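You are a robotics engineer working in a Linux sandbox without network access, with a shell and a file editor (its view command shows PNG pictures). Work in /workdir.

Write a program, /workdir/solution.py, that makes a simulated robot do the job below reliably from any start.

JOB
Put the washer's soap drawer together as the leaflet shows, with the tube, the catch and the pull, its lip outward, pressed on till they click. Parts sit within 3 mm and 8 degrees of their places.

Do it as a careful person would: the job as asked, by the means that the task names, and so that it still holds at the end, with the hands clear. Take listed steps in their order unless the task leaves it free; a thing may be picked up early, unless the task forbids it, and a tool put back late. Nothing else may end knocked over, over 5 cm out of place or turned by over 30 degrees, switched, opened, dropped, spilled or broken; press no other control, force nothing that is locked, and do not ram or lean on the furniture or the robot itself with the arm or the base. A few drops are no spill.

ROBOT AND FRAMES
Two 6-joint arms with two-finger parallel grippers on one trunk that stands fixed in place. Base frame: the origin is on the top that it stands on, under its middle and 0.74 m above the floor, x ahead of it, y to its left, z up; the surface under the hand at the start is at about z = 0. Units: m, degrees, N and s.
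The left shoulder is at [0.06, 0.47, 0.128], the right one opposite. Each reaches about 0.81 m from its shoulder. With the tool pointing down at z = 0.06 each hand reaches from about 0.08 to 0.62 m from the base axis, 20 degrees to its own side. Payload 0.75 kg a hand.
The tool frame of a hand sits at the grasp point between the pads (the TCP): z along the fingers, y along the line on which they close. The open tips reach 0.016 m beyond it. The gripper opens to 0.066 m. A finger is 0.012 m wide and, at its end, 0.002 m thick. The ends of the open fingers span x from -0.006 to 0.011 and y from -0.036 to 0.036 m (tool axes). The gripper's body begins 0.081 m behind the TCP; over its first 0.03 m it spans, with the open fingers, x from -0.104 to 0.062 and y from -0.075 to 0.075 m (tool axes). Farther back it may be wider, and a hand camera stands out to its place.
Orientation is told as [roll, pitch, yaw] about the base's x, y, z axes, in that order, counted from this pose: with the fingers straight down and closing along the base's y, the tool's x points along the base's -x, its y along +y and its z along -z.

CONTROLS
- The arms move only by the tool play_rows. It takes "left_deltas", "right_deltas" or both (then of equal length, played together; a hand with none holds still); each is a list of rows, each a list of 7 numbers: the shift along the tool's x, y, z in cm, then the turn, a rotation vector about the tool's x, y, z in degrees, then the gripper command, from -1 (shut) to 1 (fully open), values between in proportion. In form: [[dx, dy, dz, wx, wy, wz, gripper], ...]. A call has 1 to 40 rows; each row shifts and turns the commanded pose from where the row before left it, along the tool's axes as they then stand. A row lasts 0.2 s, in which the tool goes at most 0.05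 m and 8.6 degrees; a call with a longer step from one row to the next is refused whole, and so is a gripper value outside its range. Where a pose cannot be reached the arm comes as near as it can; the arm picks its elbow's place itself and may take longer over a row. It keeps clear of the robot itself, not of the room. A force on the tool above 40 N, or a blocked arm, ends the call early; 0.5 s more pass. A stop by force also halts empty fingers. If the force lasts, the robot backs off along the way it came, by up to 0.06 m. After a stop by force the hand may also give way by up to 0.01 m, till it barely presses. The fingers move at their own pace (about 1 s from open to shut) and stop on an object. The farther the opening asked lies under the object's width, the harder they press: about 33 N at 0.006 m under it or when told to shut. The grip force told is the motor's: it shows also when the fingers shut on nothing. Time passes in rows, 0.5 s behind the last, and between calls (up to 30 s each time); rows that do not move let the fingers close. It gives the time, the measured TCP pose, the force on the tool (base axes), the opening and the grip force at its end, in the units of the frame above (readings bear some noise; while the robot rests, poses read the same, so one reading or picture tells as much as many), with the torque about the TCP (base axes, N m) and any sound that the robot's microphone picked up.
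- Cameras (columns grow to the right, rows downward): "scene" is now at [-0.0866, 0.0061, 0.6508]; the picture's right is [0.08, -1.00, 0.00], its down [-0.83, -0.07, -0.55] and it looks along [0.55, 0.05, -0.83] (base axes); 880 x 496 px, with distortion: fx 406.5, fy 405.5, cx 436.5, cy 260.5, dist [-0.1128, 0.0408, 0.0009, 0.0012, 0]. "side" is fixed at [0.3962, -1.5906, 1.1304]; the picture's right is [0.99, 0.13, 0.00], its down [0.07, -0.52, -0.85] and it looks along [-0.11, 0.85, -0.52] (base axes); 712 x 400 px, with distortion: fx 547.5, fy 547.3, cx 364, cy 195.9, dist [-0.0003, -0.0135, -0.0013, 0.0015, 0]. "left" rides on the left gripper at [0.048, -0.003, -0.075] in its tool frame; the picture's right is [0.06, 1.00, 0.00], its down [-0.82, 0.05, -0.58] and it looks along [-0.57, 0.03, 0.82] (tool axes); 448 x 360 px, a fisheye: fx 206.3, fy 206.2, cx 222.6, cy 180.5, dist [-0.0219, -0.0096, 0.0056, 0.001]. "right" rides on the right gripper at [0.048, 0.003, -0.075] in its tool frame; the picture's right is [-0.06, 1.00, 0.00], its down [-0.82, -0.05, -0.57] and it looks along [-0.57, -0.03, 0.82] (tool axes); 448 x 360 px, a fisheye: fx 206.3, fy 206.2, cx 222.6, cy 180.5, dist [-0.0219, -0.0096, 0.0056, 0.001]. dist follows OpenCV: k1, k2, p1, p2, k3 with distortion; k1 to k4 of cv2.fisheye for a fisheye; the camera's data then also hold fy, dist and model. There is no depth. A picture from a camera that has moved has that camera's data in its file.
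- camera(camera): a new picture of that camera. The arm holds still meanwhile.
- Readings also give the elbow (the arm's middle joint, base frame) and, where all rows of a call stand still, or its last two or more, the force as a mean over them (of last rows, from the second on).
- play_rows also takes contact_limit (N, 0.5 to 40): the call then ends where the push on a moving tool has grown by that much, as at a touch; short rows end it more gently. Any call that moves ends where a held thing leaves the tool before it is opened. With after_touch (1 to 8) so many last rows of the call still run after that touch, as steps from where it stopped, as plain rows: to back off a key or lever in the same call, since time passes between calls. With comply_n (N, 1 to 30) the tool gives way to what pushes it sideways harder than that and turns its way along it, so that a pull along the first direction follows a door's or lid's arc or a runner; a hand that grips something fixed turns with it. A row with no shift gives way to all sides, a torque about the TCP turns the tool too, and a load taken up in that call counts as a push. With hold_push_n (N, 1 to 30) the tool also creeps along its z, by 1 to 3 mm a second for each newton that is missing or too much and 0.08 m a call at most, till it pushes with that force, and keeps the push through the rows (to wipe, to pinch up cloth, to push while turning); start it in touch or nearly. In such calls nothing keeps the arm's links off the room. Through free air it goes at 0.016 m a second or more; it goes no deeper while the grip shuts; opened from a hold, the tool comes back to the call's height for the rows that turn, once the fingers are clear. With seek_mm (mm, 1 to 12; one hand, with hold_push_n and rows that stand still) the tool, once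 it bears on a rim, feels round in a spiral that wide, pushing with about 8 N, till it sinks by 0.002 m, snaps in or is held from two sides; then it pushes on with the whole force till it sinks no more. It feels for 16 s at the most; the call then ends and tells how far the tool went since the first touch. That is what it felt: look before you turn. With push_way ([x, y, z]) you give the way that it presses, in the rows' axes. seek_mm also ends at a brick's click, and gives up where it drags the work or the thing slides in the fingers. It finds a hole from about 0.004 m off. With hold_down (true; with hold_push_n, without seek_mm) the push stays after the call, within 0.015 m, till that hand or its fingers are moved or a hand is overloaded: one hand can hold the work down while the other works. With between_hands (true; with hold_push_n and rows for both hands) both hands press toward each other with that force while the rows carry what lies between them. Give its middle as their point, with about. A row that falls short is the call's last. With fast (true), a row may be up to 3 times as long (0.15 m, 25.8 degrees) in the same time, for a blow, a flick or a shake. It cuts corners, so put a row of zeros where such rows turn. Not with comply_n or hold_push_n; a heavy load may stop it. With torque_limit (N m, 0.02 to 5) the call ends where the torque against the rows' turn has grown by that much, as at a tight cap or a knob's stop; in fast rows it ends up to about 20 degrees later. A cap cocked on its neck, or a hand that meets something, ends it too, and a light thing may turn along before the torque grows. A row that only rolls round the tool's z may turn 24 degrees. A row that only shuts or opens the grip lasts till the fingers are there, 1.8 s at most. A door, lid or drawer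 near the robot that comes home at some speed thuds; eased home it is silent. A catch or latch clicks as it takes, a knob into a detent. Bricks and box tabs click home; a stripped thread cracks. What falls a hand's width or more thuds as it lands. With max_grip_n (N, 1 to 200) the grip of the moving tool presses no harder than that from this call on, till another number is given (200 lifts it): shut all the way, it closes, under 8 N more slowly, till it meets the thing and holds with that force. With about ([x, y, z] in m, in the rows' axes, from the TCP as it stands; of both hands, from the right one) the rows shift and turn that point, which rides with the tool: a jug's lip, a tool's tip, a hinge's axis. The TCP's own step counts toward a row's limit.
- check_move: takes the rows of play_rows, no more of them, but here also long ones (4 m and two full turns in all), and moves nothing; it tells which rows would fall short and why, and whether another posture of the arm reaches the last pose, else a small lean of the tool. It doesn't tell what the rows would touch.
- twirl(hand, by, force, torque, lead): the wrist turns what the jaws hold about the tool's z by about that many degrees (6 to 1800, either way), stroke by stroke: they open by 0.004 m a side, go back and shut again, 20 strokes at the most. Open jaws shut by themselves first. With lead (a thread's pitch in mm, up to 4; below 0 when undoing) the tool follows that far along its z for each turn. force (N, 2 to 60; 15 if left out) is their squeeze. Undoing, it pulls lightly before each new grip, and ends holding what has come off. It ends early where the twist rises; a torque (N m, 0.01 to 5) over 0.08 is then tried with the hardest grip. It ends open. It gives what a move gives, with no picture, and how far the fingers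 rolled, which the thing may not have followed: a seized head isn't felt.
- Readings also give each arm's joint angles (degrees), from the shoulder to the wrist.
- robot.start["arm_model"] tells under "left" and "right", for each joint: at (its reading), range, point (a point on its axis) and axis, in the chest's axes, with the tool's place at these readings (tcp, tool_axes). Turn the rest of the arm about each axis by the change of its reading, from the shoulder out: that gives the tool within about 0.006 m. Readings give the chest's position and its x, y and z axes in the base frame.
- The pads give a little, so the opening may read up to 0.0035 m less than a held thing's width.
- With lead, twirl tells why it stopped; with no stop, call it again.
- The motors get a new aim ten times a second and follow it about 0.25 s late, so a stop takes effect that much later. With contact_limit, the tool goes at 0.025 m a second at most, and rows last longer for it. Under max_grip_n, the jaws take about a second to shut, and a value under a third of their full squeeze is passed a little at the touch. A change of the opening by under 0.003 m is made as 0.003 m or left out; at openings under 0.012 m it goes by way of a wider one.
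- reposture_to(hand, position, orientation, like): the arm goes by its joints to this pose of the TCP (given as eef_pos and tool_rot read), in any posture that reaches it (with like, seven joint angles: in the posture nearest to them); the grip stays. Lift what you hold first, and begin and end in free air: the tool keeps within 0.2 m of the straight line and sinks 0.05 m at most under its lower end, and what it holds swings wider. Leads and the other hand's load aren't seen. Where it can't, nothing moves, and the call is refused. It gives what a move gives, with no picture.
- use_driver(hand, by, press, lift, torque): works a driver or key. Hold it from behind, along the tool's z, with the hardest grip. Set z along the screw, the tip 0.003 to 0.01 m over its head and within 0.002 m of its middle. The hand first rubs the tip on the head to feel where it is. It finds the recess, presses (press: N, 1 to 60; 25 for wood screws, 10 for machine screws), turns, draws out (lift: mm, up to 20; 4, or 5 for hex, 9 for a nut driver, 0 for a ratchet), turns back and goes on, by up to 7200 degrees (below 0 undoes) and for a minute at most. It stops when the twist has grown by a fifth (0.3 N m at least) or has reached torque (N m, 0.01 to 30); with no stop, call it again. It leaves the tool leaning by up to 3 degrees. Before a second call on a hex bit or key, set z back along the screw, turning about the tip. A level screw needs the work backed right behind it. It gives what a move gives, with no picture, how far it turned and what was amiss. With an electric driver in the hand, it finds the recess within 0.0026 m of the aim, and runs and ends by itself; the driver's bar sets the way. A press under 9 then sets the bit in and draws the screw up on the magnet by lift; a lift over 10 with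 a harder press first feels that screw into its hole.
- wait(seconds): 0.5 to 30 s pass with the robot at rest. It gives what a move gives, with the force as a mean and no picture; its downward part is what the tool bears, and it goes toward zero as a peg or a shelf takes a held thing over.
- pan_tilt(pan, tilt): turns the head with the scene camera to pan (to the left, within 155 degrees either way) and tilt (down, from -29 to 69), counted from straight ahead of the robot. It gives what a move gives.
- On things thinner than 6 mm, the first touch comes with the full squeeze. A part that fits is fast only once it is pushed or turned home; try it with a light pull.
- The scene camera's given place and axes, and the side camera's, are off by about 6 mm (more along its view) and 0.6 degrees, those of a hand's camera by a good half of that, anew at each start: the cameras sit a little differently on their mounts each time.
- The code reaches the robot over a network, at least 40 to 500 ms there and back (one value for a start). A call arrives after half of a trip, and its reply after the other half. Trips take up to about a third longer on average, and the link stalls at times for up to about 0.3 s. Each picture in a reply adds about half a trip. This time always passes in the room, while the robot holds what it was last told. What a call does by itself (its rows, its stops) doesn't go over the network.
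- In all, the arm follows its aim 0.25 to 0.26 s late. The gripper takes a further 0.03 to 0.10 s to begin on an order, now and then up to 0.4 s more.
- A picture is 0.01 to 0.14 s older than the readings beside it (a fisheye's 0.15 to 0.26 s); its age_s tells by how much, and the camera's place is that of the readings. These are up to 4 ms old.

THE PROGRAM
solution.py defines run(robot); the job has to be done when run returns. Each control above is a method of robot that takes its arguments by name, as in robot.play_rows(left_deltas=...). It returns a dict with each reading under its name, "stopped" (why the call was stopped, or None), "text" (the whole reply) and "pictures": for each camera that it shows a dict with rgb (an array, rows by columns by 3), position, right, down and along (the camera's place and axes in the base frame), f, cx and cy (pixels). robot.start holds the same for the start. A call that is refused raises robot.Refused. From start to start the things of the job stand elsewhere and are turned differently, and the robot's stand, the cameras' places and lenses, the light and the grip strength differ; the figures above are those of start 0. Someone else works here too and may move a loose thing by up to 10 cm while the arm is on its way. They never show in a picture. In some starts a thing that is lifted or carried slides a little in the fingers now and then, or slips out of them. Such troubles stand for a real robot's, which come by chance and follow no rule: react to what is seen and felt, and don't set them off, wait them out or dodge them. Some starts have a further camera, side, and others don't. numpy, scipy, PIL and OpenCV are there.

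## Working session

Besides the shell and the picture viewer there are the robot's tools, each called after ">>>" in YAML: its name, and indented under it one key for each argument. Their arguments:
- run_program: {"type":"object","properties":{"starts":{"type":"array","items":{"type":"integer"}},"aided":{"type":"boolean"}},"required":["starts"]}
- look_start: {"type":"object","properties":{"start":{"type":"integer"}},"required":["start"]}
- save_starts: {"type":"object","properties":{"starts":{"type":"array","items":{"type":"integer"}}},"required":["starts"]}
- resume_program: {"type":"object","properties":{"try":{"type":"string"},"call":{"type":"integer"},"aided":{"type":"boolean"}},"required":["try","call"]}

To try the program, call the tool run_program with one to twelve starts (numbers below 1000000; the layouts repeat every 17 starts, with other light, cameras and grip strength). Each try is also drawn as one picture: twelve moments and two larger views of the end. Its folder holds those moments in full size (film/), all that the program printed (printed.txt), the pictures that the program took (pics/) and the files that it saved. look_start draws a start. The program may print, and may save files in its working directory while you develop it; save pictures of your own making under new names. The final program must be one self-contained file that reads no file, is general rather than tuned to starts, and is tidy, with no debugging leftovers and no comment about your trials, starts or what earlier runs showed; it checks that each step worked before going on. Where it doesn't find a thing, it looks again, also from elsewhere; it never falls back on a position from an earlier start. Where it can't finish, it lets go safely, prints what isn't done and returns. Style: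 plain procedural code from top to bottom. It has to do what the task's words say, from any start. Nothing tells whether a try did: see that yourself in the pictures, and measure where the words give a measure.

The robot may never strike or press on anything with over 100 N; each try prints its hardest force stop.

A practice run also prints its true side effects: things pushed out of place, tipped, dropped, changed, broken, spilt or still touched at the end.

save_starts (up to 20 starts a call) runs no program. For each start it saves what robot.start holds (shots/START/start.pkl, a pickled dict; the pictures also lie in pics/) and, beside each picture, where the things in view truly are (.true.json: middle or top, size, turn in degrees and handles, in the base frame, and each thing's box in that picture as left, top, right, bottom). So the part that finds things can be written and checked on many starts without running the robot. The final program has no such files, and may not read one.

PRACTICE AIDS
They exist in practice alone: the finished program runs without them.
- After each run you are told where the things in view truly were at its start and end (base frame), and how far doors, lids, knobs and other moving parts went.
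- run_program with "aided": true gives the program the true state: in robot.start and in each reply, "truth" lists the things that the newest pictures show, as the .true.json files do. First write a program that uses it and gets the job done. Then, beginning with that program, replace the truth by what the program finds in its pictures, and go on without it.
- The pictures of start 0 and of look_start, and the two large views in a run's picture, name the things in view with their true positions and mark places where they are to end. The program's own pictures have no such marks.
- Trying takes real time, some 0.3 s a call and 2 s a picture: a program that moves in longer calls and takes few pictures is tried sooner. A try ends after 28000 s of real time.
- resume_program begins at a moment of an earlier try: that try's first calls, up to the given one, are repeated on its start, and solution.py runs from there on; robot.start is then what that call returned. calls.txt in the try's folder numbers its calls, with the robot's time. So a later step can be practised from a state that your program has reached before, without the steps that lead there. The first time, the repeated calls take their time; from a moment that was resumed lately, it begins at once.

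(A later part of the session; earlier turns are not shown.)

```bash
cd /workdir && cat src/c_vision.py
```

```text
# ---------------------------------------------------------------- pictures

# Log red/green and log blue/green ratios, counted from those of a colourless thing.
MAT_TINT = np.array([-0.20, -0.20])
TINTS = dict(blue=(-0.65, 0.6), teal=(-1.15, -0.07), yellow=(0.22, -1.27), red=(1.4, -0.1), wood=(0.36, -0.36))


def picture_pose(picture):
    pose = shift(*picture['position'])
    pose[:3, :3] = Rotation.from_matrix(np.c_[picture['right'], picture['down'], picture['along']]).as_matrix()
    return pose


def make_view(picture, pose):
    """A picture with its camera's pose, its colours measured against the mat, and a mask of usable pixels."""
    rgb = picture['rgb'].astype(np.float32)
    logs = np.log(cv2.GaussianBlur(rgb, (0, 0), 0.9) + 10)
    tint = logs[..., [0, 2]] - logs[..., 1:2]
    greenish = ((tint < -0.09) & (tint > -0.5)).all(2)
    mat = np.median(tint[greenish], 0) if greenish.sum() > 1500 else np.array([-0.19, -0.29])
    rows, columns = np.indices(rgb.shape[:2])
    free = np.zeros(rgb.shape[:2], np.uint8)
    free[4:-4, 4:-4] = 1
    if picture['model'] == 'fisheye':
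        free[np.hypot(columns - picture['cx'], rows - picture['cy']) > 212] = 0
    return SimpleNamespace(lens=picture, pose=pose, free=free, rgb=cv2.GaussianBlur(rgb, (0, 0), 0.6),
                           tint=(tint - mat + MAT_TINT).astype(np.float32), maps={})


def colour_map(view, colour):
    """How surely each pixel has this colour, from 0 to 1; 'any' is whatever isn't mat."""
    if colour not in view.maps:
        if colour == 'any':
            sure = np.linalg.norm(view.tint - MAT_TINT, axis=2) / 0.14 - 0.5
        elif colour == 'plain':
            sure = 1.5 - np.linalg.norm(view.tint, axis=2) / 0.14
        elif colour == 'black':
            mat, light = 1.001 - colour_map(view, 'any'), view.rgb.mean(2)
            shade = light * cv2.blur(mat, (61, 61)) / cv2.blur(mat * light, (61, 61)).clip(1e-3)
            sure = np.maximum(colour_map(view, 'plain'), 3 - 5 * shade)
        else:
            a, b = unit(np.array(TINTS[colour]))
            sure = (view.tint @ [a, b] - 1.6 * np.abs(view.tint @ [-b, a])) / (0.3 * np.hypot(*TINTS[colour]))
        view.maps[colour] = sure.clip(0, 1).astype(np.float32)
    return view.maps[colour]


def project(view, points):
    x, y, z = np.moveaxis(apply(inv(view.pose), points), -1, 0)
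    lens, k = view.lens, view.lens['dist']
    if lens['model'] == 'fisheye':
        radius = np.hypot(x, y) + 1e-12
        angle = np.arctan2(radius, z)
        gain = angle * np.polyval([k[3], k[2], k[1], k[0], 1], angle ** 2) / radius
        u, v = x * gain, y * gain
    else:
        x, y = x / z.clip(MM), y / z.clip(MM)
        square = x * x + y * y
        gain = np.polyval([k[4], k[1], k[0], 1], square)
        u = x * gain + 2 * k[2] * x * y + k[3] * (square + 2 * x * x)
        v = y * gain + 2 * k[3] * x * y + k[2] * (square + 2 * y * y)
    return np.stack([lens['f'] * u + lens['cx'], lens['fy'] * v + lens['cy']], -1)


def sample(image, pixels, smooth=cv2.INTER_LINEAR):
    flat = pixels.reshape(-1, 2).astype(np.float32)
    table = np.resize(flat, (len(flat) // 1000 + 1, 1000, 2))
    values = cv2.remap(image, table, None, smooth).reshape(table.size // 2, -1)
    return values[:len(flat)].reshape(pixels.shape[:-1] + image.shape[2:])


def silhouette(view, shape, pose, margin=0):
    mask = np.zeros_like(view.free)
    for wire in shape.wires:
        pixels = project(view, apply(pose, wire)).clip(-3000, 3000).round().astype(np.int32)
        cv2.fillConvexPoly(mask, cv2.convexHull(pixels), 1)
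    return cv2.dilate(mask, cv2.getStructuringElement(cv2.MORPH_ELLIPSE, (2 * margin + 1,) * 2))


def without(view, things, margin=3):
    """The same view with these (shape, pose) pairs masked out."""
    free = view.free.copy()
    for shape, pose in things:
        free[silhouette(view, shape, pose, margin) > 0] = 0
    return SimpleNamespace(**{**vars(view), 'free': free})


def seen_edges(view, shape, pose, kind, screens=()):
    """Visible edge points with their picture normals, which point off the face that shows.

    kind is 'outline' (against the background), 'rim' (of high top faces) or 'all'.
    """
    eye = (inv(pose) @ view.pose)[:3, 3]
    slant = (unit(eye - shape.point)[:, None] * shape.normal).sum(2)
    facing = slant > 0
    contour = facing[:, 0] != facing[:, 1]
    crease = (slant > 0.1).all(1) & ((shape.normal[:, 0] * shape.normal[:, 1]).sum(1) < 0.8)
    face = np.where(contour, facing[:, 1], shape.normal[:, 1, 2] > shape.normal[:, 0, 2]).astype(int)
    index = np.arange(len(face))
    keep = contour if kind == 'outline' else contour | crease
    if kind == 'rim':
        keep = keep & (shape.normal[index, face, 2] > 0.9) & (shape.point[:, 2] > 39 * MM)
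    index = index[keep]
    inward = shape.inward[index, face[index]]
    if kind == 'outline':
        hidden = blocks_sight(shape, eye, shape.point[index] + 0.7 * MM * unit(shape.normal[index].sum(1)), 9.0)
    else:
        hidden = blocks_sight(shape, eye, shape.point[index] + 0.2 * MM * shape.normal[index].sum(1))
    points = apply(pose, shape.point[index])
    for screen, screen_pose in screens:
        hidden |= blocks_sight(screen, (inv(screen_pose) @ view.pose)[:3, 3], apply(inv(screen_pose), points), 0.99)
    index, inward, points = index[~hidden], inward[~hidden], points[~hidden]
    pixels = project(view, points)
    along = project(view, points + shape.along[index] @ pose[:3, :3].T) - pixels
    normal = unit(along[:, ::-1] * [-1, 1])
    normal *= -np.sign(((project(view, points + 0.1 * MM * inward @ pose[:3, :3].T) - pixels) * normal).sum(1))[:, None]
    return SimpleNamespace(point=points, pixel=pixels, normal=normal, length=np.linalg.norm(along, axis=1),
                           contour=contour[index], free=sample(view.free, pixels, cv2.INTER_NEAREST) > 0)


def edge_offsets(image, edges, reach, sign=0):
    """Offset and strength of the best edge within reach pixels; sign 1 wants a brighter inside, -1 a darker."""
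    steps = np.arange(-reach - 1, reach + 1.01, 0.5)
    line = edges.pixel[:, None] + steps[:, None] * edges.normal[:, None]
    aside = (edges.normal[:, ::-1] * [-1.2, 1.2])[:, None]
    profile = np.atleast_3d(sum(sample(image, line + k * aside, cv2.INTER_CUBIC) for k in (-1, 0, 1)) / 3)
    drop = profile[:, :-2] - profile[:, 2:]
    slope = np.where(sign * drop.sum(2) < 0, 0, np.linalg.norm(drop, axis=2))
    before, here, after, steps = slope[:, :-2], slope[:, 1:-1], slope[:, 2:], steps[2:-2]
    peaks = np.where((here >= before) & (here > after), here * np.exp(-(steps / reach) ** 2), 0)
    best = np.arange(len(peaks)), peaks.argmax(1)
    bend = np.minimum(before[best] - 2 * here[best] + after[best], -1e-6)
    offset = steps[best[1]] + (0.25 * (before[best] - after[best]) / bend).clip(-0.5, 0.5)
    return offset, np.where(peaks[best] > 0, here[best], 0)


def pixel_rates(view, points):
    """Pixels per metre of each point's motion along the three axes."""
    pixels = project(view, points)
    return np.stack([project(view, points + 1e-5 * axis) - pixels for axis in np.eye(3)], 1) * 1e5


def solve_change(rates, offsets, weights, reach, doubt, so_far):
    """A robust least-squares step, held back by the doubt about each of its six numbers."""
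    change, prior = np.zeros(6), 1 / np.square(doubt)
    for _ in range(5):
        trust = weights / (1 + ((offsets - rates @ change) / max(reach / 3, 0.5)) ** 2) ** 2
        change = np.linalg.solve((rates.T * trust) @ rates + np.diag(prior), (rates.T * trust) @ offsets - prior * so_far)
    return change


def evidence(view, name):
    """Which edges of a thing to go by, in what image, and whether their inside has to be the brighter."""
    return ('rim', view.rgb[..., [0, 2]].mean(2), 1) if name == 'body' else ('all', view.rgb, 0)


def fit_shape(views, name, pose, doubt, reaches, anchor=None, screens=(), coarse=0):
    """Moves the shape onto its edges in the views; the first `coarse` rounds go by its colour alone.

    doubt is in mm and degrees along the anchor's axes. Returns the pose and the share of edges found.
    """
    shape = SHAPES[name]
    anchor = shift(*apply(pose, shape.middle)) if anchor is None else anchor
    doubt = np.array(doubt) * np.repeat([MM, DEG], 3)
    total, start, found = np.zeros(6), pose, 0.0
    for number, reach in enumerate(reaches):
        rows = []
        for view in views:
            by_colour = 'outline', colour_map(view, COLOURS[name]) * 60, 1
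            kind, image, sign = by_colour if number < coarse else evidence(view, name)
            edges = seen_edges(view, shape, pose, kind, screens)
            if edges.free.sum() < 8:
                continue
            offset, strength = edge_offsets(image, edges, reach, sign)
            rate = (pixel_rates(view, edges.point) * edges.normal[:, None]).sum(2) @ anchor[:3, :3]
            length = edges.length * edges.free * np.where(edges.contour | (kind == 'rim'), 1, 0.4)
            rows.append(np.c_[rate, np.cross(apply(inv(anchor), edges.point), rate), offset, strength, length])
        if not rows:
            return pose, 0.0
        rows = np.vstack(rows)
        rates, (offset, strength, length) = rows[:, :6], rows[:, 6:].T
        change = solve_change(rates, offset, 0.6 * length * (strength / 14).clip(0, 1) ** 2, reach, doubt, total)
        total += change
        pose = anchor @ twist(total) @ inv(anchor) @ start
        found = np.average((np.abs(offset - rates @ change) < 1.2) & (strength > 4), weights=length + 1e-9)
    return pose, found


def moved_edges(view, edges, moves, count):
    """About `count` of the edge points under each shift, with their normals and their shares of the whole."""
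    some = slice(None, None, max(1, len(edges.point) // count))
    pixels = edges.pixel[some] + np.einsum('ma,nak->mnk', moves, pixel_rates(view, edges.point[some]))
    weight = edges.length[some] * sample(view.free, pixels, cv2.INTER_NEAREST)
    return pixels, edges.normal[some], weight / (0.7 * weight.sum(1, keepdims=True) + 0.3 * edges.length[some].sum())


def outline_match(view, name, pose, moves, screens=()):
    """For each shift of the pose, how well the outline parts the thing's colour from its surroundings."""
    edges = seen_edges(view, SHAPES[name], pose, 'outline', screens)
    if len(edges.point) < 6:
        return np.zeros(len(moves))
    pixels, normal, share = moved_edges(view, edges, moves, 60)
    step = normal * np.clip(np.sqrt(edges.length.sum()) / 6, 1.5, 4)
    own = colour_map(view, COLOURS[name])
    contrast = (sample(own, pixels - step) - 0.75 * sample(own, pixels + step)
                - 0.25 * sample(colour_map(view, 'any'), pixels + step))
    return (contrast * share).sum(1)


def edge_match(view, name, pose, moves, screens=()):
    """For each shift of the pose, how much of the thing's edges lies on steps in the picture."""
    kind, image, sign = evidence(view, name)
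    edges = seen_edges(view, SHAPES[name], pose, kind, screens)
    if len(edges.point) < 6:
        return np.zeros(len(moves))
    pixels, normal, share = moved_edges(view, edges, moves, 160)
    drop = sample(image, pixels - 1.3 * normal) - sample(image, pixels + 1.3 * normal)
    return (np.tanh((drop if sign else np.linalg.norm(drop, axis=2)) / 35) * share).sum(1)


def grid(span, step):
    """Level shifts of up to span either way."""
    ticks = np.arange(-round(span / step), round(span / step) + 1) * step
    return np.array([[x, y, 0] for x in ticks for y in ticks])


def search(view, name, poses, moves, screens=(), match=outline_match):
    """The best match among the poses under any of the shifts, as (score, pose)."""
    best = (-1.0, poses[0])
    for pose in poses:
        scores = match(view, name, pose, moves, screens)
        if scores.max() > best[0]:
            best = (scores.max(), shift(*moves[scores.argmax()]) @ pose)
    return best
```

```bash
cd /workdir && cat src/d_motion.py
```

```text
# ---------------------------------------------------------------- arms

# Joints: waist, shoulder, elbow, forearm roll, wrist pitch, wrist roll.
UPPER_ARM, FOREARM, WRIST = 0.3059, 0.3, 0.1997
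LIMITS = np.array([[-170, -85, 14, -165, 12, -168], [170, 78, 158, 165, 120, 168]]) * DEG
FRICTION = np.array([0.2, 0.52, 0.45, 0.15, 0.1, 0.2]) * DEG
STIFFNESS = np.array([43, 265, 227, 10.4, 37.5, 10.4])
FULL_OPENING = 0.066
DOWN = turn('y', 180)
TOOL_AXES = np.array([[0, 0, 1, 0], [0, 1, 0, 0], [-1, 0, 0, 0], [0, 0, 0, 1.0]])

# robot: the controls; arms: what is known of each arm; places: where each thing is. Of the parts, known: seen
# from near by, so that it is clear which way round they lie; strayed: dropped or knocked, and so in any posture;
# fitted: put into the body; clicked: heard to click; done: checked in their seats.
job = SimpleNamespace()


class Setback(Exception):
    """A step didn't work, and has to be begun again from a new look."""


def tool_from_joints(arm, joints):
    waist, shoulder, elbow, roll, pitch, spin = joints / DEG
    return (shift(*arm.shoulder) @ turn('z', waist) @ turn('y', shoulder - 90) @ shift(UPPER_ARM) @ turn('y', elbow)
            @ shift(FOREARM) @ turn('x', roll) @ turn('y', pitch) @ turn('x', spin) @ shift(WRIST) @ TOOL_AXES)


def joints_from_tool(arm, pose):
    """The elbow-up joint angles for a pose; beyond its reach the arm is given as straight."""
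    x, y, z = pose[:3, 3] - WRIST * pose[:3, 2] - arm.shoulder
    elbow = np.arccos(np.clip((x * x + y * y + z * z - UPPER_ARM ** 2 - FOREARM ** 2) / (2 * UPPER_ARM * FOREARM), -1, 1))
    waist = np.arctan2(y, x)
    shoulder = np.arctan2(np.hypot(x, y), z) - np.arctan2(FOREARM * np.sin(elbow), UPPER_ARM + FOREARM * np.cos(elbow))
    hand = (turn('z', waist / DEG) @ turn('y', (shoulder + elbow) / DEG - 90)).T @ rotation_of(pose) @ TOOL_AXES.T
    return np.array([waist, shoulder, elbow, np.arctan2(hand[1, 0], -hand[2, 0]),
                     np.arccos(hand[0, 0].clip(-1, 1)), np.arctan2(hand[0, 1], hand[0, 2])])


def true_tool(arm, joints=None):
    """Where the tool really is at these joint readings, by default the present ones."""
    return arm.base @ tool_from_joints(arm, (arm.joints if joints is None else joints) + arm.offsets) @ arm.flange


def joints_for(arm, pose):
    return joints_from_tool(arm, inv(arm.base) @ pose @ inv(arm.flange)) - arm.offsets


def joint_margin(arm, pose):
    """Degrees left to the nearest joint limit; negative where the pose is out of reach."""
    joints = joints_for(arm, pose)
    return min((joints - LIMITS[0]).min(), (LIMITS[1] - joints).min()) / DEG


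def take_readings(reply):
    for arm in job.arms.values():
        angles = Rotation.from_euler('xyz', reply[arm.name + '_tool_rot'], degrees=True).as_rotvec()
        arm.reading = twist([*reply[arm.name + '_eef_pos'], *angles]) @ DOWN
        arm.joints = joints_from_tool(arm, arm.reading)
        arm.width = reply[arm.name + '_gripper_width']
        arm.force = np.array(reply[arm.name + '_ft_force'])


def listen(arm, reply):
    """Notes a click, or a clip coming loose, for the clip that is nearest to this hand."""
    sounds = str(reply.get('heard'))
    if 'snap' in sounds or 'pop' in sounds:
        name = min(CLICKING, key=lambda clip: gap(seat_of(clip), true_tool(arm))[0])
        if sounds.rfind('snap') > sounds.rfind('pop'):
            job.clicked.add(name)
        else:
            job.clicked.discard(name)
            job.done.discard(name)


def wake_up(robot):
    vars(job).update(robot=robot, arms={}, places={}, known=set(), strayed=set(), fitted=[], clicked=set(), done=set())
    for name, side in zip(HANDS, (1, -1)):
        job.arms[name] = SimpleNamespace(
            name=name, side=side, shoulder=np.array([0.06, 0.47 * side, 0.128]), grip=1.0, load=None, hold=None,
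            gripped=0.0, calibrated=False, base=np.eye(4), flange=np.eye(4), offsets=np.zeros(6), sag=np.zeros(6))
    take_readings(robot.start)
    for arm in job.arms.values():
        arm.command = arm.reading
        arm.mount = inv(arm.reading) @ picture_pose(robot.start['pictures'][arm.name])


def play(arm, commands):
    """Sends joint commands, a row for each, and keeps track of the commanded pose."""
    rows = []
    for joints in commands:
        start, end = arm.command, tool_from_joints(arm, joints)
        distance, angle = gap(start, end)
        count = int(max(distance / 0.047, angle / 8.2)) + 1
        for step in range(count):
            pose = between(start, end, (step + 1) / count)
            change = untwist(inv(arm.command) @ pose)
            rows.append([*(change[:3] * 100).tolist(), *(change[3:] / DEG).tolist(), float(arm.grip)])
            arm.command = pose
    for first in range(0, len(rows), 40):
        reply = job.robot.play_rows(**{arm.name + '_deltas': rows[first:first + 40]})
        take_readings(reply)
        listen(arm, reply)
        if reply['stopped']:
            arm.command = arm.reading
            raise Setback(reply['stopped'])


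def commanded(arm):
    return joints_from_tool(arm, arm.command)


def follow(arm, path, rest=0):
    """Takes the joints along a path, leading each by its friction so that they all start together."""
    path = np.array(path)
    way = np.clip(np.diff(np.vstack([arm.joints, path]), axis=0) / (0.03 * DEG), -1, 1)
    commands = list(path + arm.sag + FRICTION * way)
    play(arm, commands + commands[-1:] * rest)


def eased(count):
    return (1 - np.cos(np.pi * np.arange(1, count + 1) / count)) / 4 + np.arange(1, count + 1) / (2 * count)


def straight(arm, pose, step=8 * MM, rest=0):
    start = true_tool(arm)
    distance, angle = gap(start, pose)
    count = int(max(distance / step, angle / 3)) + 1
    follow(arm, [joints_for(arm, between(start, pose, share)) for share in eased(count)], rest)


def wrist_rates(arm):
    """How the wrist shifts with waist, shoulder and elbow, a column for each."""
    wrists = [apply(tool_from_joints(arm, arm.joints + change), [0, 0, -WRIST]) for change in 1e-4 * np.eye(7, 6, -1)[:4]]
    return (wrists[1:] - wrists[0]).T * 1e4


def nudge(arm, move):
    """Shifts the commanded pose without turning it, which keeps the joints' friction as it is."""
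    start = arm.command
    play(arm, [joints_from_tool(arm, shift(*move * share) @ start) for share in (0.5, 1)])


def miss_of(arm, pose, tip):
    return apply(pose, tip) - apply(true_tool(arm), tip)


def creep(arm, pose, tip, drop):
    """A small step down that steers the tool's point `tip` toward the pose without turning a joint back."""
    rates = wrist_rates(arm)
    turns = np.linalg.solve(rates, [*miss_of(arm, pose, tip)[:2] * 0.65, -drop])
    turns[0] -= 0.025 * DEG
    turns[1:] = turns[1:].clip(0) * drop / abs(rates[2, 1:] @ turns[1:].clip(0))
    nudge(arm, rates @ turns)


def run_up(arm, pose, height):
    """Comes to this height over the pose with waist, shoulder and elbow all turning forward."""
    back = np.array([1.2 * MM, height / 2, height / 2]) / np.linalg.norm(wrist_rates(arm), axis=0)
    goal = joints_for(arm, pose) - [*back, 0, -back[1:].sum(), back[0]]
    swing = np.array([0.6, 0.7, 0.8, 0, -1.5, 0.6]) * DEG
    follow(arm, [goal - swing * share for share in (1.1, 1, 0.8, 0.6, 0.4, 0.2, 0)], 1)
    error = goal - arm.joints
    arm.sag += error - 0.4 * error.clip(-0.4 * DEG, 0.4 * DEG)
    note('run up', error / DEG)  #DBG


def settle(arm, pose, tolerance, tries=4, tip=(0, 0, 0.016)):
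    """Comes down on a pose from above, again and again till the tool's point `tip` is within tolerance."""
    for _ in range(tries):
        run_up(arm, pose, 9 * MM)
        trace = [miss_of(arm, pose, tip)]  #DBG
        for _ in range(8):
            miss = miss_of(arm, pose, tip)
            if miss[2] > -1.2 * MM or np.hypot(*miss[:2]) > 2.5 * MM - 0.3 * miss[2]:
                break
            creep(arm, pose, tip, np.clip(-miss[2] / 2, 1.5 * MM, 3 * MM))
            trace.append(miss_of(arm, pose, tip))  #DBG
        note('settle', *[(turn('z', -arm.joints[0] / DEG)[:3, :3] @ t / MM).round(1) for t in trace])  #DBG
        if np.hypot(*miss[:2]) < tolerance:
            break


def lower(arm, pose, tip, step, patience=5 * MM):
    """Goes on down to the pose, unless the tool lags by `patience`; gives the height that is left."""
    left, lag = -miss_of(arm, pose, tip)[2], 0.0
    while left > 0.5 * MM and lag < patience:
        drop = np.clip(left, 2 * MM, step)
        creep(arm, pose, tip, drop)
        before, left = left, -miss_of(arm, pose, tip)[2]
        lag = max(0.0, lag + drop - (before - left))
        note('lower', miss_of(arm, pose, tip) / MM, lag / MM, arm.force)  #DBG
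    return left


def press(arm, tip, most, enough):
    """Presses straight down, harder and harder, till enough() holds, the push is `most` newtons or the tool slides."""
    heights = np.array([apply(tool_from_joints(arm, arm.joints + change), tip)[2] for change in 1e-4 * np.eye(7, 6, -1)])
    lead_per_newton = (heights[0] - heights[1:]) * 1e4 / STIFFNESS
    start, before = commanded(arm), true_tool(arm)
    for push in np.arange(2.5, most + 1, 2.5):
        if enough() or arm.force[2] > 34 or miss_of(arm, before, tip)[2] > 9 * MM:
            break
        play(arm, [start + push * lead_per_newton] * 2)
        note('press', push, -miss_of(arm, before, tip) / MM, gap(before, true_tool(arm))[1], arm.force)  #DBG
    play(arm, [commanded(arm) + share * (arm.joints + arm.sag - commanded(arm)) for share in (0.4, 0.8, 1, 1)])
    note('eased', -miss_of(arm, before, tip) / MM, gap(before, true_tool(arm))[1], arm.force)  #DBG


def set_opening(arm, opening):
    arm.grip = np.clip(2 * opening / FULL_OPENING - 1, -1, 1)
    play(arm, [commanded(arm)])


def fingers_at(pose, opening):
    return [(FINGERS[side], pose @ shift(y=side * opening / 2)) for side in (-1, 1)]


def load_of(arm, pose):
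    return [(SHAPES[arm.load], pose @ arm.hold)] if arm.load else []


def obstacles(*but):
    return [(STAND, np.eye(4))] + [(SHAPES[name], pose) for name, pose in job.places.items() if name not in but]


def clearance(moving, fixed, enough=30 * MM):
    """The least distance between two lists of (shape, pose) pairs, up to `enough`."""
    least = enough
    for shape, pose in moving:
        corners = apply(pose, shape.corners)
        for other, other_pose in fixed:
            others = apply(other_pose, other.corners)
            if np.maximum(corners.min(0) - others.max(0), others.min(0) - corners.max(0)).max() < least:
                seen_from_other = inv(other_pose) @ pose
                least = min(least, distance_to(other, apply(seen_from_other, shape.point)).min(),
                            distance_to(shape, apply(inv(seen_from_other), other.point)).min())
    return least


def hand_at(pose, opening):
    return fingers_at(pose, opening) + [(PALM, pose)]


def lowest(things):
    return min(apply(pose, shape.corners)[:, 2].min() for shape, pose in things)


def room_for(arm, pose):
    """The room that the hand and its load have at a pose."""
    moving = hand_at(pose, arm.width) + load_of(arm, pose)
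    return min(lowest(moving), clearance(moving, obstacles(arm.load)))


def raised(arm, joints, height, radius):
    """Joints with the wrist at least this high and at most this far out, and the hand turned as before."""
    pose = tool_from_joints(arm, joints)
    out = pose[:3, 3] - WRIST * pose[:3, 2] - arm.shoulder
    rise = max(0.0, height - pose[2, 3])
    radius = min(radius, np.sqrt(max(0.585 ** 2 - (out[2] + rise) ** 2, 0.04)))
    pull_in = min(0.0, radius / np.hypot(*out[:2]) - 1)
    return np.clip(joints_from_tool(arm, shift(*(out[:2] * pull_in), rise) @ pose), *LIMITS)


def travel(arm, pose, rest=0):
    """Goes to a pose by the lowest way that keeps clear of everything."""
    goal = joints_for(arm, pose)
    wanted = min(20 * MM, room_for(arm, true_tool(arm)) - 2 * MM, room_for(arm, pose) - 2 * MM)
    best = None
    for height, radius in ((0, 1), (0.1, 1), (0.14, 1), (0.18, 1), (0.18, 0.42), (0.24, 0.33)):
        stops = [arm.joints, raised(arm, arm.joints, height, radius), raised(arm, goal, height, radius), goal]
        path = []
        for start, end in zip(stops, stops[1:]):
            distance, angle = gap(tool_from_joints(arm, start), tool_from_joints(arm, end))
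            count = int(np.ceil(max(distance / 0.028, angle / 6, np.abs(end - start).max() / (6 * DEG)) - 0.02))
            path += [start + (end - start) * share for share in eased(count)] if count else []
        path.append(goal)
        room = min(room_for(arm, true_tool(arm, joints)) for joints in path)
        if best is None or room > best[0] + MM:
            best = (room, path)
        if room >= wanted:
            break
    note('travel', arm.name, pose[:3, 3] / MM, 'room', best[0] / MM, wanted / MM, height, len(best[1]))  #DBG
    follow(arm, best[1], rest)
    arm.sag += 0.5 * (goal - arm.joints)


def park(arm):
    pose = shift(0.2, 0.44 * arm.side, 0.24) @ DOWN
    if gap(true_tool(arm), pose)[0] > 0.03:
        travel(arm, pose)


def make_way_for(arm):
    for other in job.arms.values():
        if other is not arm:
            park(other)
```

```bash
cd /workdir && cat src/e_finding.py src/f_calibration.py
```

```text
# ---------------------------------------------------------------- finding things

UPRIGHT, ON_SIDE = np.eye(4), turn('x', 90)
RESTS = dict(body=[UPRIGHT], holder=[UPRIGHT], front=[UPRIGHT], cup=[UPRIGHT], cover=[UPRIGHT], cap=[UPRIGHT],
             catch=[ON_SIDE, UPRIGHT], pull=[UPRIGHT], tube=[ON_SIDE, UPRIGHT])
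ROUND, SQUARE, OBLONG, KEYED = range(0, 360, 30), (0, 90, 180, 270), (0, 180), (0,)
DIVIDERS = ('gate', 'divider')
HOLDER_SLOTS = [shift(0, y * MM, 5 * MM) for y in (-27, 27)]
ON_TABLE = (15, 15, 0.3, 0.1, 0.1, 15)


def resting(name, rotation):
    """The thing turned this way, lying on the table with its middle over the origin."""
    corners = apply(rotation, SHAPES[name].corners)
    return shift(*-apply(rotation, SHAPES[name].middle)[:2], -corners[:, 2].min()) @ rotation


def middle_of(name, pose=None):
    return apply(job.places[name] if pose is None else pose, SHAPES[name].middle)


def about_middle(name, pose, rotation):
    centre = shift(*middle_of(name, pose))
    return centre @ rotation @ inv(centre) @ pose


def headings(name, rest):
    reach = np.linalg.norm(apply(resting(name, rest), SHAPES[name].corners)[:, :2], axis=1).max()
    if name in ('tube', 'cap') and rest is UPRIGHT:
        return [0]
    return np.arange(0, 180, np.clip(0.55 / reach, 6, 30))


def likely_spots(view, name, pose):
    """Places on the table where the picture has a patch of the thing's colour and about its size."""
    half = np.ptp(apply(pose, SHAPES[name].corners), axis=0) / 2
    x, y = np.meshgrid(np.arange(-0.1, 0.62, 2 * MM), np.arange(-0.6, 0.6, 2 * MM))
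    points = np.dstack([x, y, np.full_like(x, half[2])])
    ahead = unit(points - view.pose[:3, 3]) @ view.pose[:3, 2] > 0.5
    patch = (sample(colour_map(view, COLOURS[name]) * view.free, project(view, points)) > 0.5) & ahead
    patch = cv2.morphologyEx(patch.astype(np.uint8), cv2.MORPH_CLOSE, np.ones((3, 3), np.uint8))
    depth = cv2.distanceTransform(patch, cv2.DIST_L2, 5) * 2 * MM
    narrow = min(half[:2])
    ridge = ((depth >= cv2.dilate(depth, np.ones((9, 9), np.uint8)) - 0.5 * MM)
             & (depth > (0.25 if name == 'holder' else 0.6) * narrow) & (depth < 1.3 * np.hypot(narrow, half[2]) + 3 * MM))
    points, spots = points[ridge][np.argsort(-depth[ridge])], []
    points = points[distance_to(STAND, points) > 0]
    while len(points):
        spots.append(points[0, :2])
        points = points[np.linalg.norm(points - points[0], axis=1) > 20 * MM]
    return spots


def scan(view, name):
    """The best match for a thing anywhere on the table, as (score, pose)."""
    best = (0.0, None)
    for rest in RESTS[name]:
        pose = resting(name, rest)
        moves = grid(0.04 if name in ('holder', 'body') else 0.02, (4 if name in ('holder', 'body', 'front') else 2.5) * MM)
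        for spot in likely_spots(view, name, pose):
            poses = [shift(*spot) @ turn('z', angle) @ pose for angle in headings(name, rest)]
            best = max(best, search(view, name, poses, moves), key=lambda match: match[0])
    if best[1] is None:
        return best
    pose = fit_shape([view], name, best[1], ON_TABLE, (4, 3, 2), coarse=3)[0]
    return outline_match(view, name, pose, np.zeros((1, 3)))[0], pose


def find_leaflet(view):
    poses = [shift(x, y) @ turn('z', angle) for x in (0.42, 0.5, 0.58) for y in (-0.16, -0.08, 0, 0.08, 0.16)
             for angle in range(-114, -65, 4)]
    return search(view, 'leaflet', poses, grid(0.04, 5 * MM))[1]


def best_body_fit(view, guesses, doubt, reaches):
    """Fits the body from each (pose, coarse rounds) guess, and gives the fit with the most rim found."""
    fits = [fit_shape([view], 'body', pose, doubt, reaches, screens=with_body(pose, job.fitted), coarse=coarse)
            for pose, coarse in guesses]
    note('body fits', np.array([fit[1] for fit in fits]))  #DBG
    return max(fits, key=lambda fit: fit[1])


def with_body(pose, names):
    """The shapes and poses of these fitted parts, were the body at this pose."""
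    return [(SHAPES[name], pose @ inv(job.places['body']) @ job.places[name]) for name in names]


def move_body(pose):
    for name, (_, moved) in zip(job.fitted, with_body(pose, job.fitted)):
        job.places[name] = moved
    job.places['body'] = pose


def scene_view():
    picture = job.robot.camera(camera='scene')['pictures']['scene']
    return make_view(picture, picture_pose(picture))


def hand_view(arm):
    reply = job.robot.camera(camera=arm.name)
    listen(arm, reply)
    picture, tool = reply['pictures'][arm.name], true_tool(arm)
    return without(make_view(picture, tool @ arm.mount), fingers_at(tool, arm.width), 2)


def find_body(view):
    score, pose = scan(view, 'body')
    if score < 0.5:
        return None
    if 'body' not in job.places:
        return best_body_fit(view, [(spun(pose, angle), 2) for angle in SQUARE], ON_TABLE, (4, 3, 2, 2))[0]
    pose = min((spun(pose, angle) for angle in SQUARE), key=lambda turned: gap(turned, job.places['body'])[1])
    return best_body_fit(view, [(pose, 2), (job.places['body'], 0)], ON_TABLE, (4, 3, 2, 2))[0]


def survey(view, wanted):
    """Finds the wanted things in a view of the table, big ones first, and gives the names of those found."""
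    if 'leaflet' not in job.places:
        job.places['leaflet'] = find_leaflet(view)
    found = []
    for name in wanted:
        known = [other for other in job.places if other not in wanted or other in found]
        if COLOURS[name] in ('yellow', 'wood'):
            known.remove('leaflet')
        if name == 'body':
            known = ['leaflet']
        rest = without(view, [(SHAPES[other], job.places[other]) for other in known if other not in DIVIDERS], 1)
        if name == 'body':
            pose = find_body(rest)
            if pose is not None:
                move_body(pose)
                found.append(name)
            continue
        score, pose = scan(rest, name)
        note('scan', name, score)  #DBG
        if score > 0.35:
            job.places[name] = pose
            found.append(name)
            if name == 'holder' and 'gate' not in job.fitted:
                slots = sorted((pose @ slot for slot in HOLDER_SLOTS), key=lambda slot: search(view, 'gate', [slot], grid(0.006, 2 * MM))[0])
                job.places['divider'], job.places['gate'] = slots
    show(view, list(job.places.items()), 'survey')  #DBG
    return found


def look_round():
    """Parks the arms and finds every loose thing anew with the head camera, turning it till all are seen."""
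    for arm in job.arms.values():
        park(arm)
    wanted = [name for name in RESTS if name not in job.fitted]
    for pan, tilt in ((0, 60), (25, 60), (-25, 60)):
        job.robot.pan_tilt(pan=pan, tilt=tilt)
        found = survey(scene_view(), wanted)
        wanted = [name for name in wanted if name not in found]
        if not wanted:
            break
# ---------------------------------------------------------------- calibration

def finger_edges(view, opening):
    """Points on the inner edges, tips and outer edges of both fingers, in the tool's frame."""
    points, along, inside = [], [], []
    for side in (-1, 1):
        corner = FINGER[0] * [1, side, 1] + [0, side * opening / 2, 0]
        for a, b, shares in ((0, 2, np.linspace(0.03, 0.8, 40)), (0, 4, np.linspace(0.15, 0.85, 8)),
                             (5, 7, np.linspace(0.03, 0.48, 25))):
            points.append(corner[a] + np.outer(shares, corner[b] - corner[a]))
            along.append(np.tile(unit(corner[b] - corner[a]), (len(shares), 1)))
            inside.append(np.tile([FINGER_X * MM, side * (opening / 2 + 4 * MM), 0], (len(shares), 1)))
    points, along, inside = np.vstack(points), np.vstack(along), np.vstack(inside)
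    pixels = project(view, points)
    normal = unit((project(view, points + MM * along) - pixels)[:, ::-1] * [-1, 1])
    normal *= -np.sign(((project(view, inside) - pixels) * normal).sum(1))[:, None]
    return SimpleNamespace(point=points, pixel=pixels, normal=normal)


def calibrate_mount(arm):
    """Finds the camera's place on the hand from where it sees the fingers at two openings."""
    shots = []
    for opening in (0.024, FULL_OPENING):
        set_opening(arm, opening)
        play(arm, [commanded(arm)])
        view = hand_view(arm)
        shots.append((view, view.rgb.max(2).clip(0, 110), arm.width))
    total, nominal = np.zeros(6), arm.mount
    anchor = place_of(nominal)
    for reach in (24, 18, 12, 8, 5, 3, 2, 2):
        rows = []
        for view, image, opening in shots:
            view.pose = arm.mount
            edges = finger_edges(view, opening)
            offset, strength = edge_offsets(image, edges, reach, -1)
            rate = (pixel_rates(view, edges.point) * edges.normal[:, None]).sum(2)
            rows.append(np.c_[rate, np.cross(edges.point - nominal[:3, 3], rate), offset, strength])
        rows = np.vstack(rows)
        total += solve_change(rows[:, :6], rows[:, 6], 0.5 * (rows[:, 7] / 25).clip(0, 1) ** 2, 1.5 * reach,
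                              np.repeat([4 * MM, 0.35 * DEG], 3), total)
        arm.mount = anchor @ inv(twist(total)) @ inv(anchor) @ nominal
    note('mount', arm.name, -total / np.repeat([MM, DEG], 3), np.median(np.abs(rows[:, 6])))  #DBG


def look_pose(arm, target, distance, yaw, tilt):
    """The tool pose that has the target this far from the camera, in the part of the picture clear of the fingers."""
    rotation = turn('z', yaw) @ turn('y', -tilt) @ DOWN
    seen_at = arm.mount[:3, 3] + distance * unit(np.array([-0.2, 0, 1]))
    return shift(*(target - apply(rotation, seen_at))) @ rotation


def best_look(arm, target, distance, yaw=None, tilt=0, spread=180):
    """A reachable, clear pose to see the target from, as near as may be to this yaw and tilt (None: the present yaw)."""
    yaw = heading(true_tool(arm) @ DOWN) if yaw is None else yaw
    options = [(abs(swing) / 40 + abs(lean) / 12 + farther / 0.03,
                look_pose(arm, target, distance + farther, yaw + swing, tilt + lean))
               for swing in range(-spread, spread + 1, 15) for lean in (0, 10, -10, 20, -20, 35) for farther in (0, 0.03, 0.07)]
    for _, pose in sorted(options, key=lambda option: option[0]):
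        if joint_margin(arm, pose) > 3 and room_for(arm, pose) > 20 * MM:
            return pose
    return None


def go_and_look(arm, pose):
    if pose is None:
        raise Setback('there is no room to look from')
    make_way_for(arm)
    travel(arm, pose, 2)
    return hand_view(arm)


def fit_calibration(arm, sightings):
    """Joint offsets and small shifts of base and flange that make the body's sightings agree."""
    def adopt(values):
        arm.offsets, arm.flange = values[:6] * DEG, twist(values[6:12] * np.repeat([MM, DEG], 3))
        arm.base = shift(*values[12:15] * MM)
        return spun(first_guess, values[15])

    def errors(values):
        body = adopt(values)
        misses = [untwist(inv(body) @ true_tool(arm, joints) @ arm.mount @ seen) for joints, seen in sightings]
        return np.r_[(np.array(misses) / np.repeat([0.4 * MM, 0.15 * DEG], 3)).ravel(), values / doubt]

    first_guess = job.places['body']
    doubt = np.array([1, 1, 1, 3, 3, 3, 0.7, 0.7, 0.7, 0.4, 0.4, 0.4, 15, 15, 1.5, 2])
    values = least_squares(errors, np.zeros(16)).x
    misses = errors(values)[:-16].reshape(-1, 6)
    note('calibration', arm.name, values, np.abs(misses).max(1))  #DBG
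    return adopt(values), np.abs(misses).max(1)


def calibrate_arm(arm):
    """Looks at the body from several sides, since the joint readings are some degrees off."""
    sightings, body, missed = [], job.places['body'], 0
    before = body
    outward = bearing(body[:3, 3] - arm.shoulder)
    for yaw, tilt in ((0, 10), (0, 35), (-60, 25), (-110, 0), (-50, -10), (50, -10), (110, 0), (60, 25)):
        pose = best_look(arm, middle_of('body', body), 0.2, outward + yaw, tilt, 45)
        if pose is None:
            continue
        view = go_and_look(arm, pose)
        match = search(view, 'body', [spun(body, angle) for angle in (-7, 0, 7)], grid(0.045, 3 * MM))[1]
        guesses = [(match, 2), (body, 0)] if sightings else [(spun(match, angle), 2) for angle in SQUARE]
        seen, found = best_body_fit(view, guesses, (20, 20, 10, 4, 4, 8), (12, 8, 5, 3, 2, 2))
        show(view, [('body', seen)], f'cal {found:.2f}')  #DBG
        if found < 0.55:
            missed += 1
            if missed > 1:
                raise Setback('the body is not where it was')
            continue
        if not sightings:
            job.places['body'] = spun(body, 90 * round((heading(seen) - heading(body)) / 90))
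        sightings.append((arm.joints, inv(view.pose) @ seen))
        body, misses = fit_calibration(arm, sightings)
        if misses.max() > 7:
            raise Setback('the sightings of the body disagree')
    job.places['body'] = body
    look_round()
    if len(sightings) < 4 or gap(job.places['body'], before)[0] > 8 * MM:
        raise Setback('the body has moved')
```

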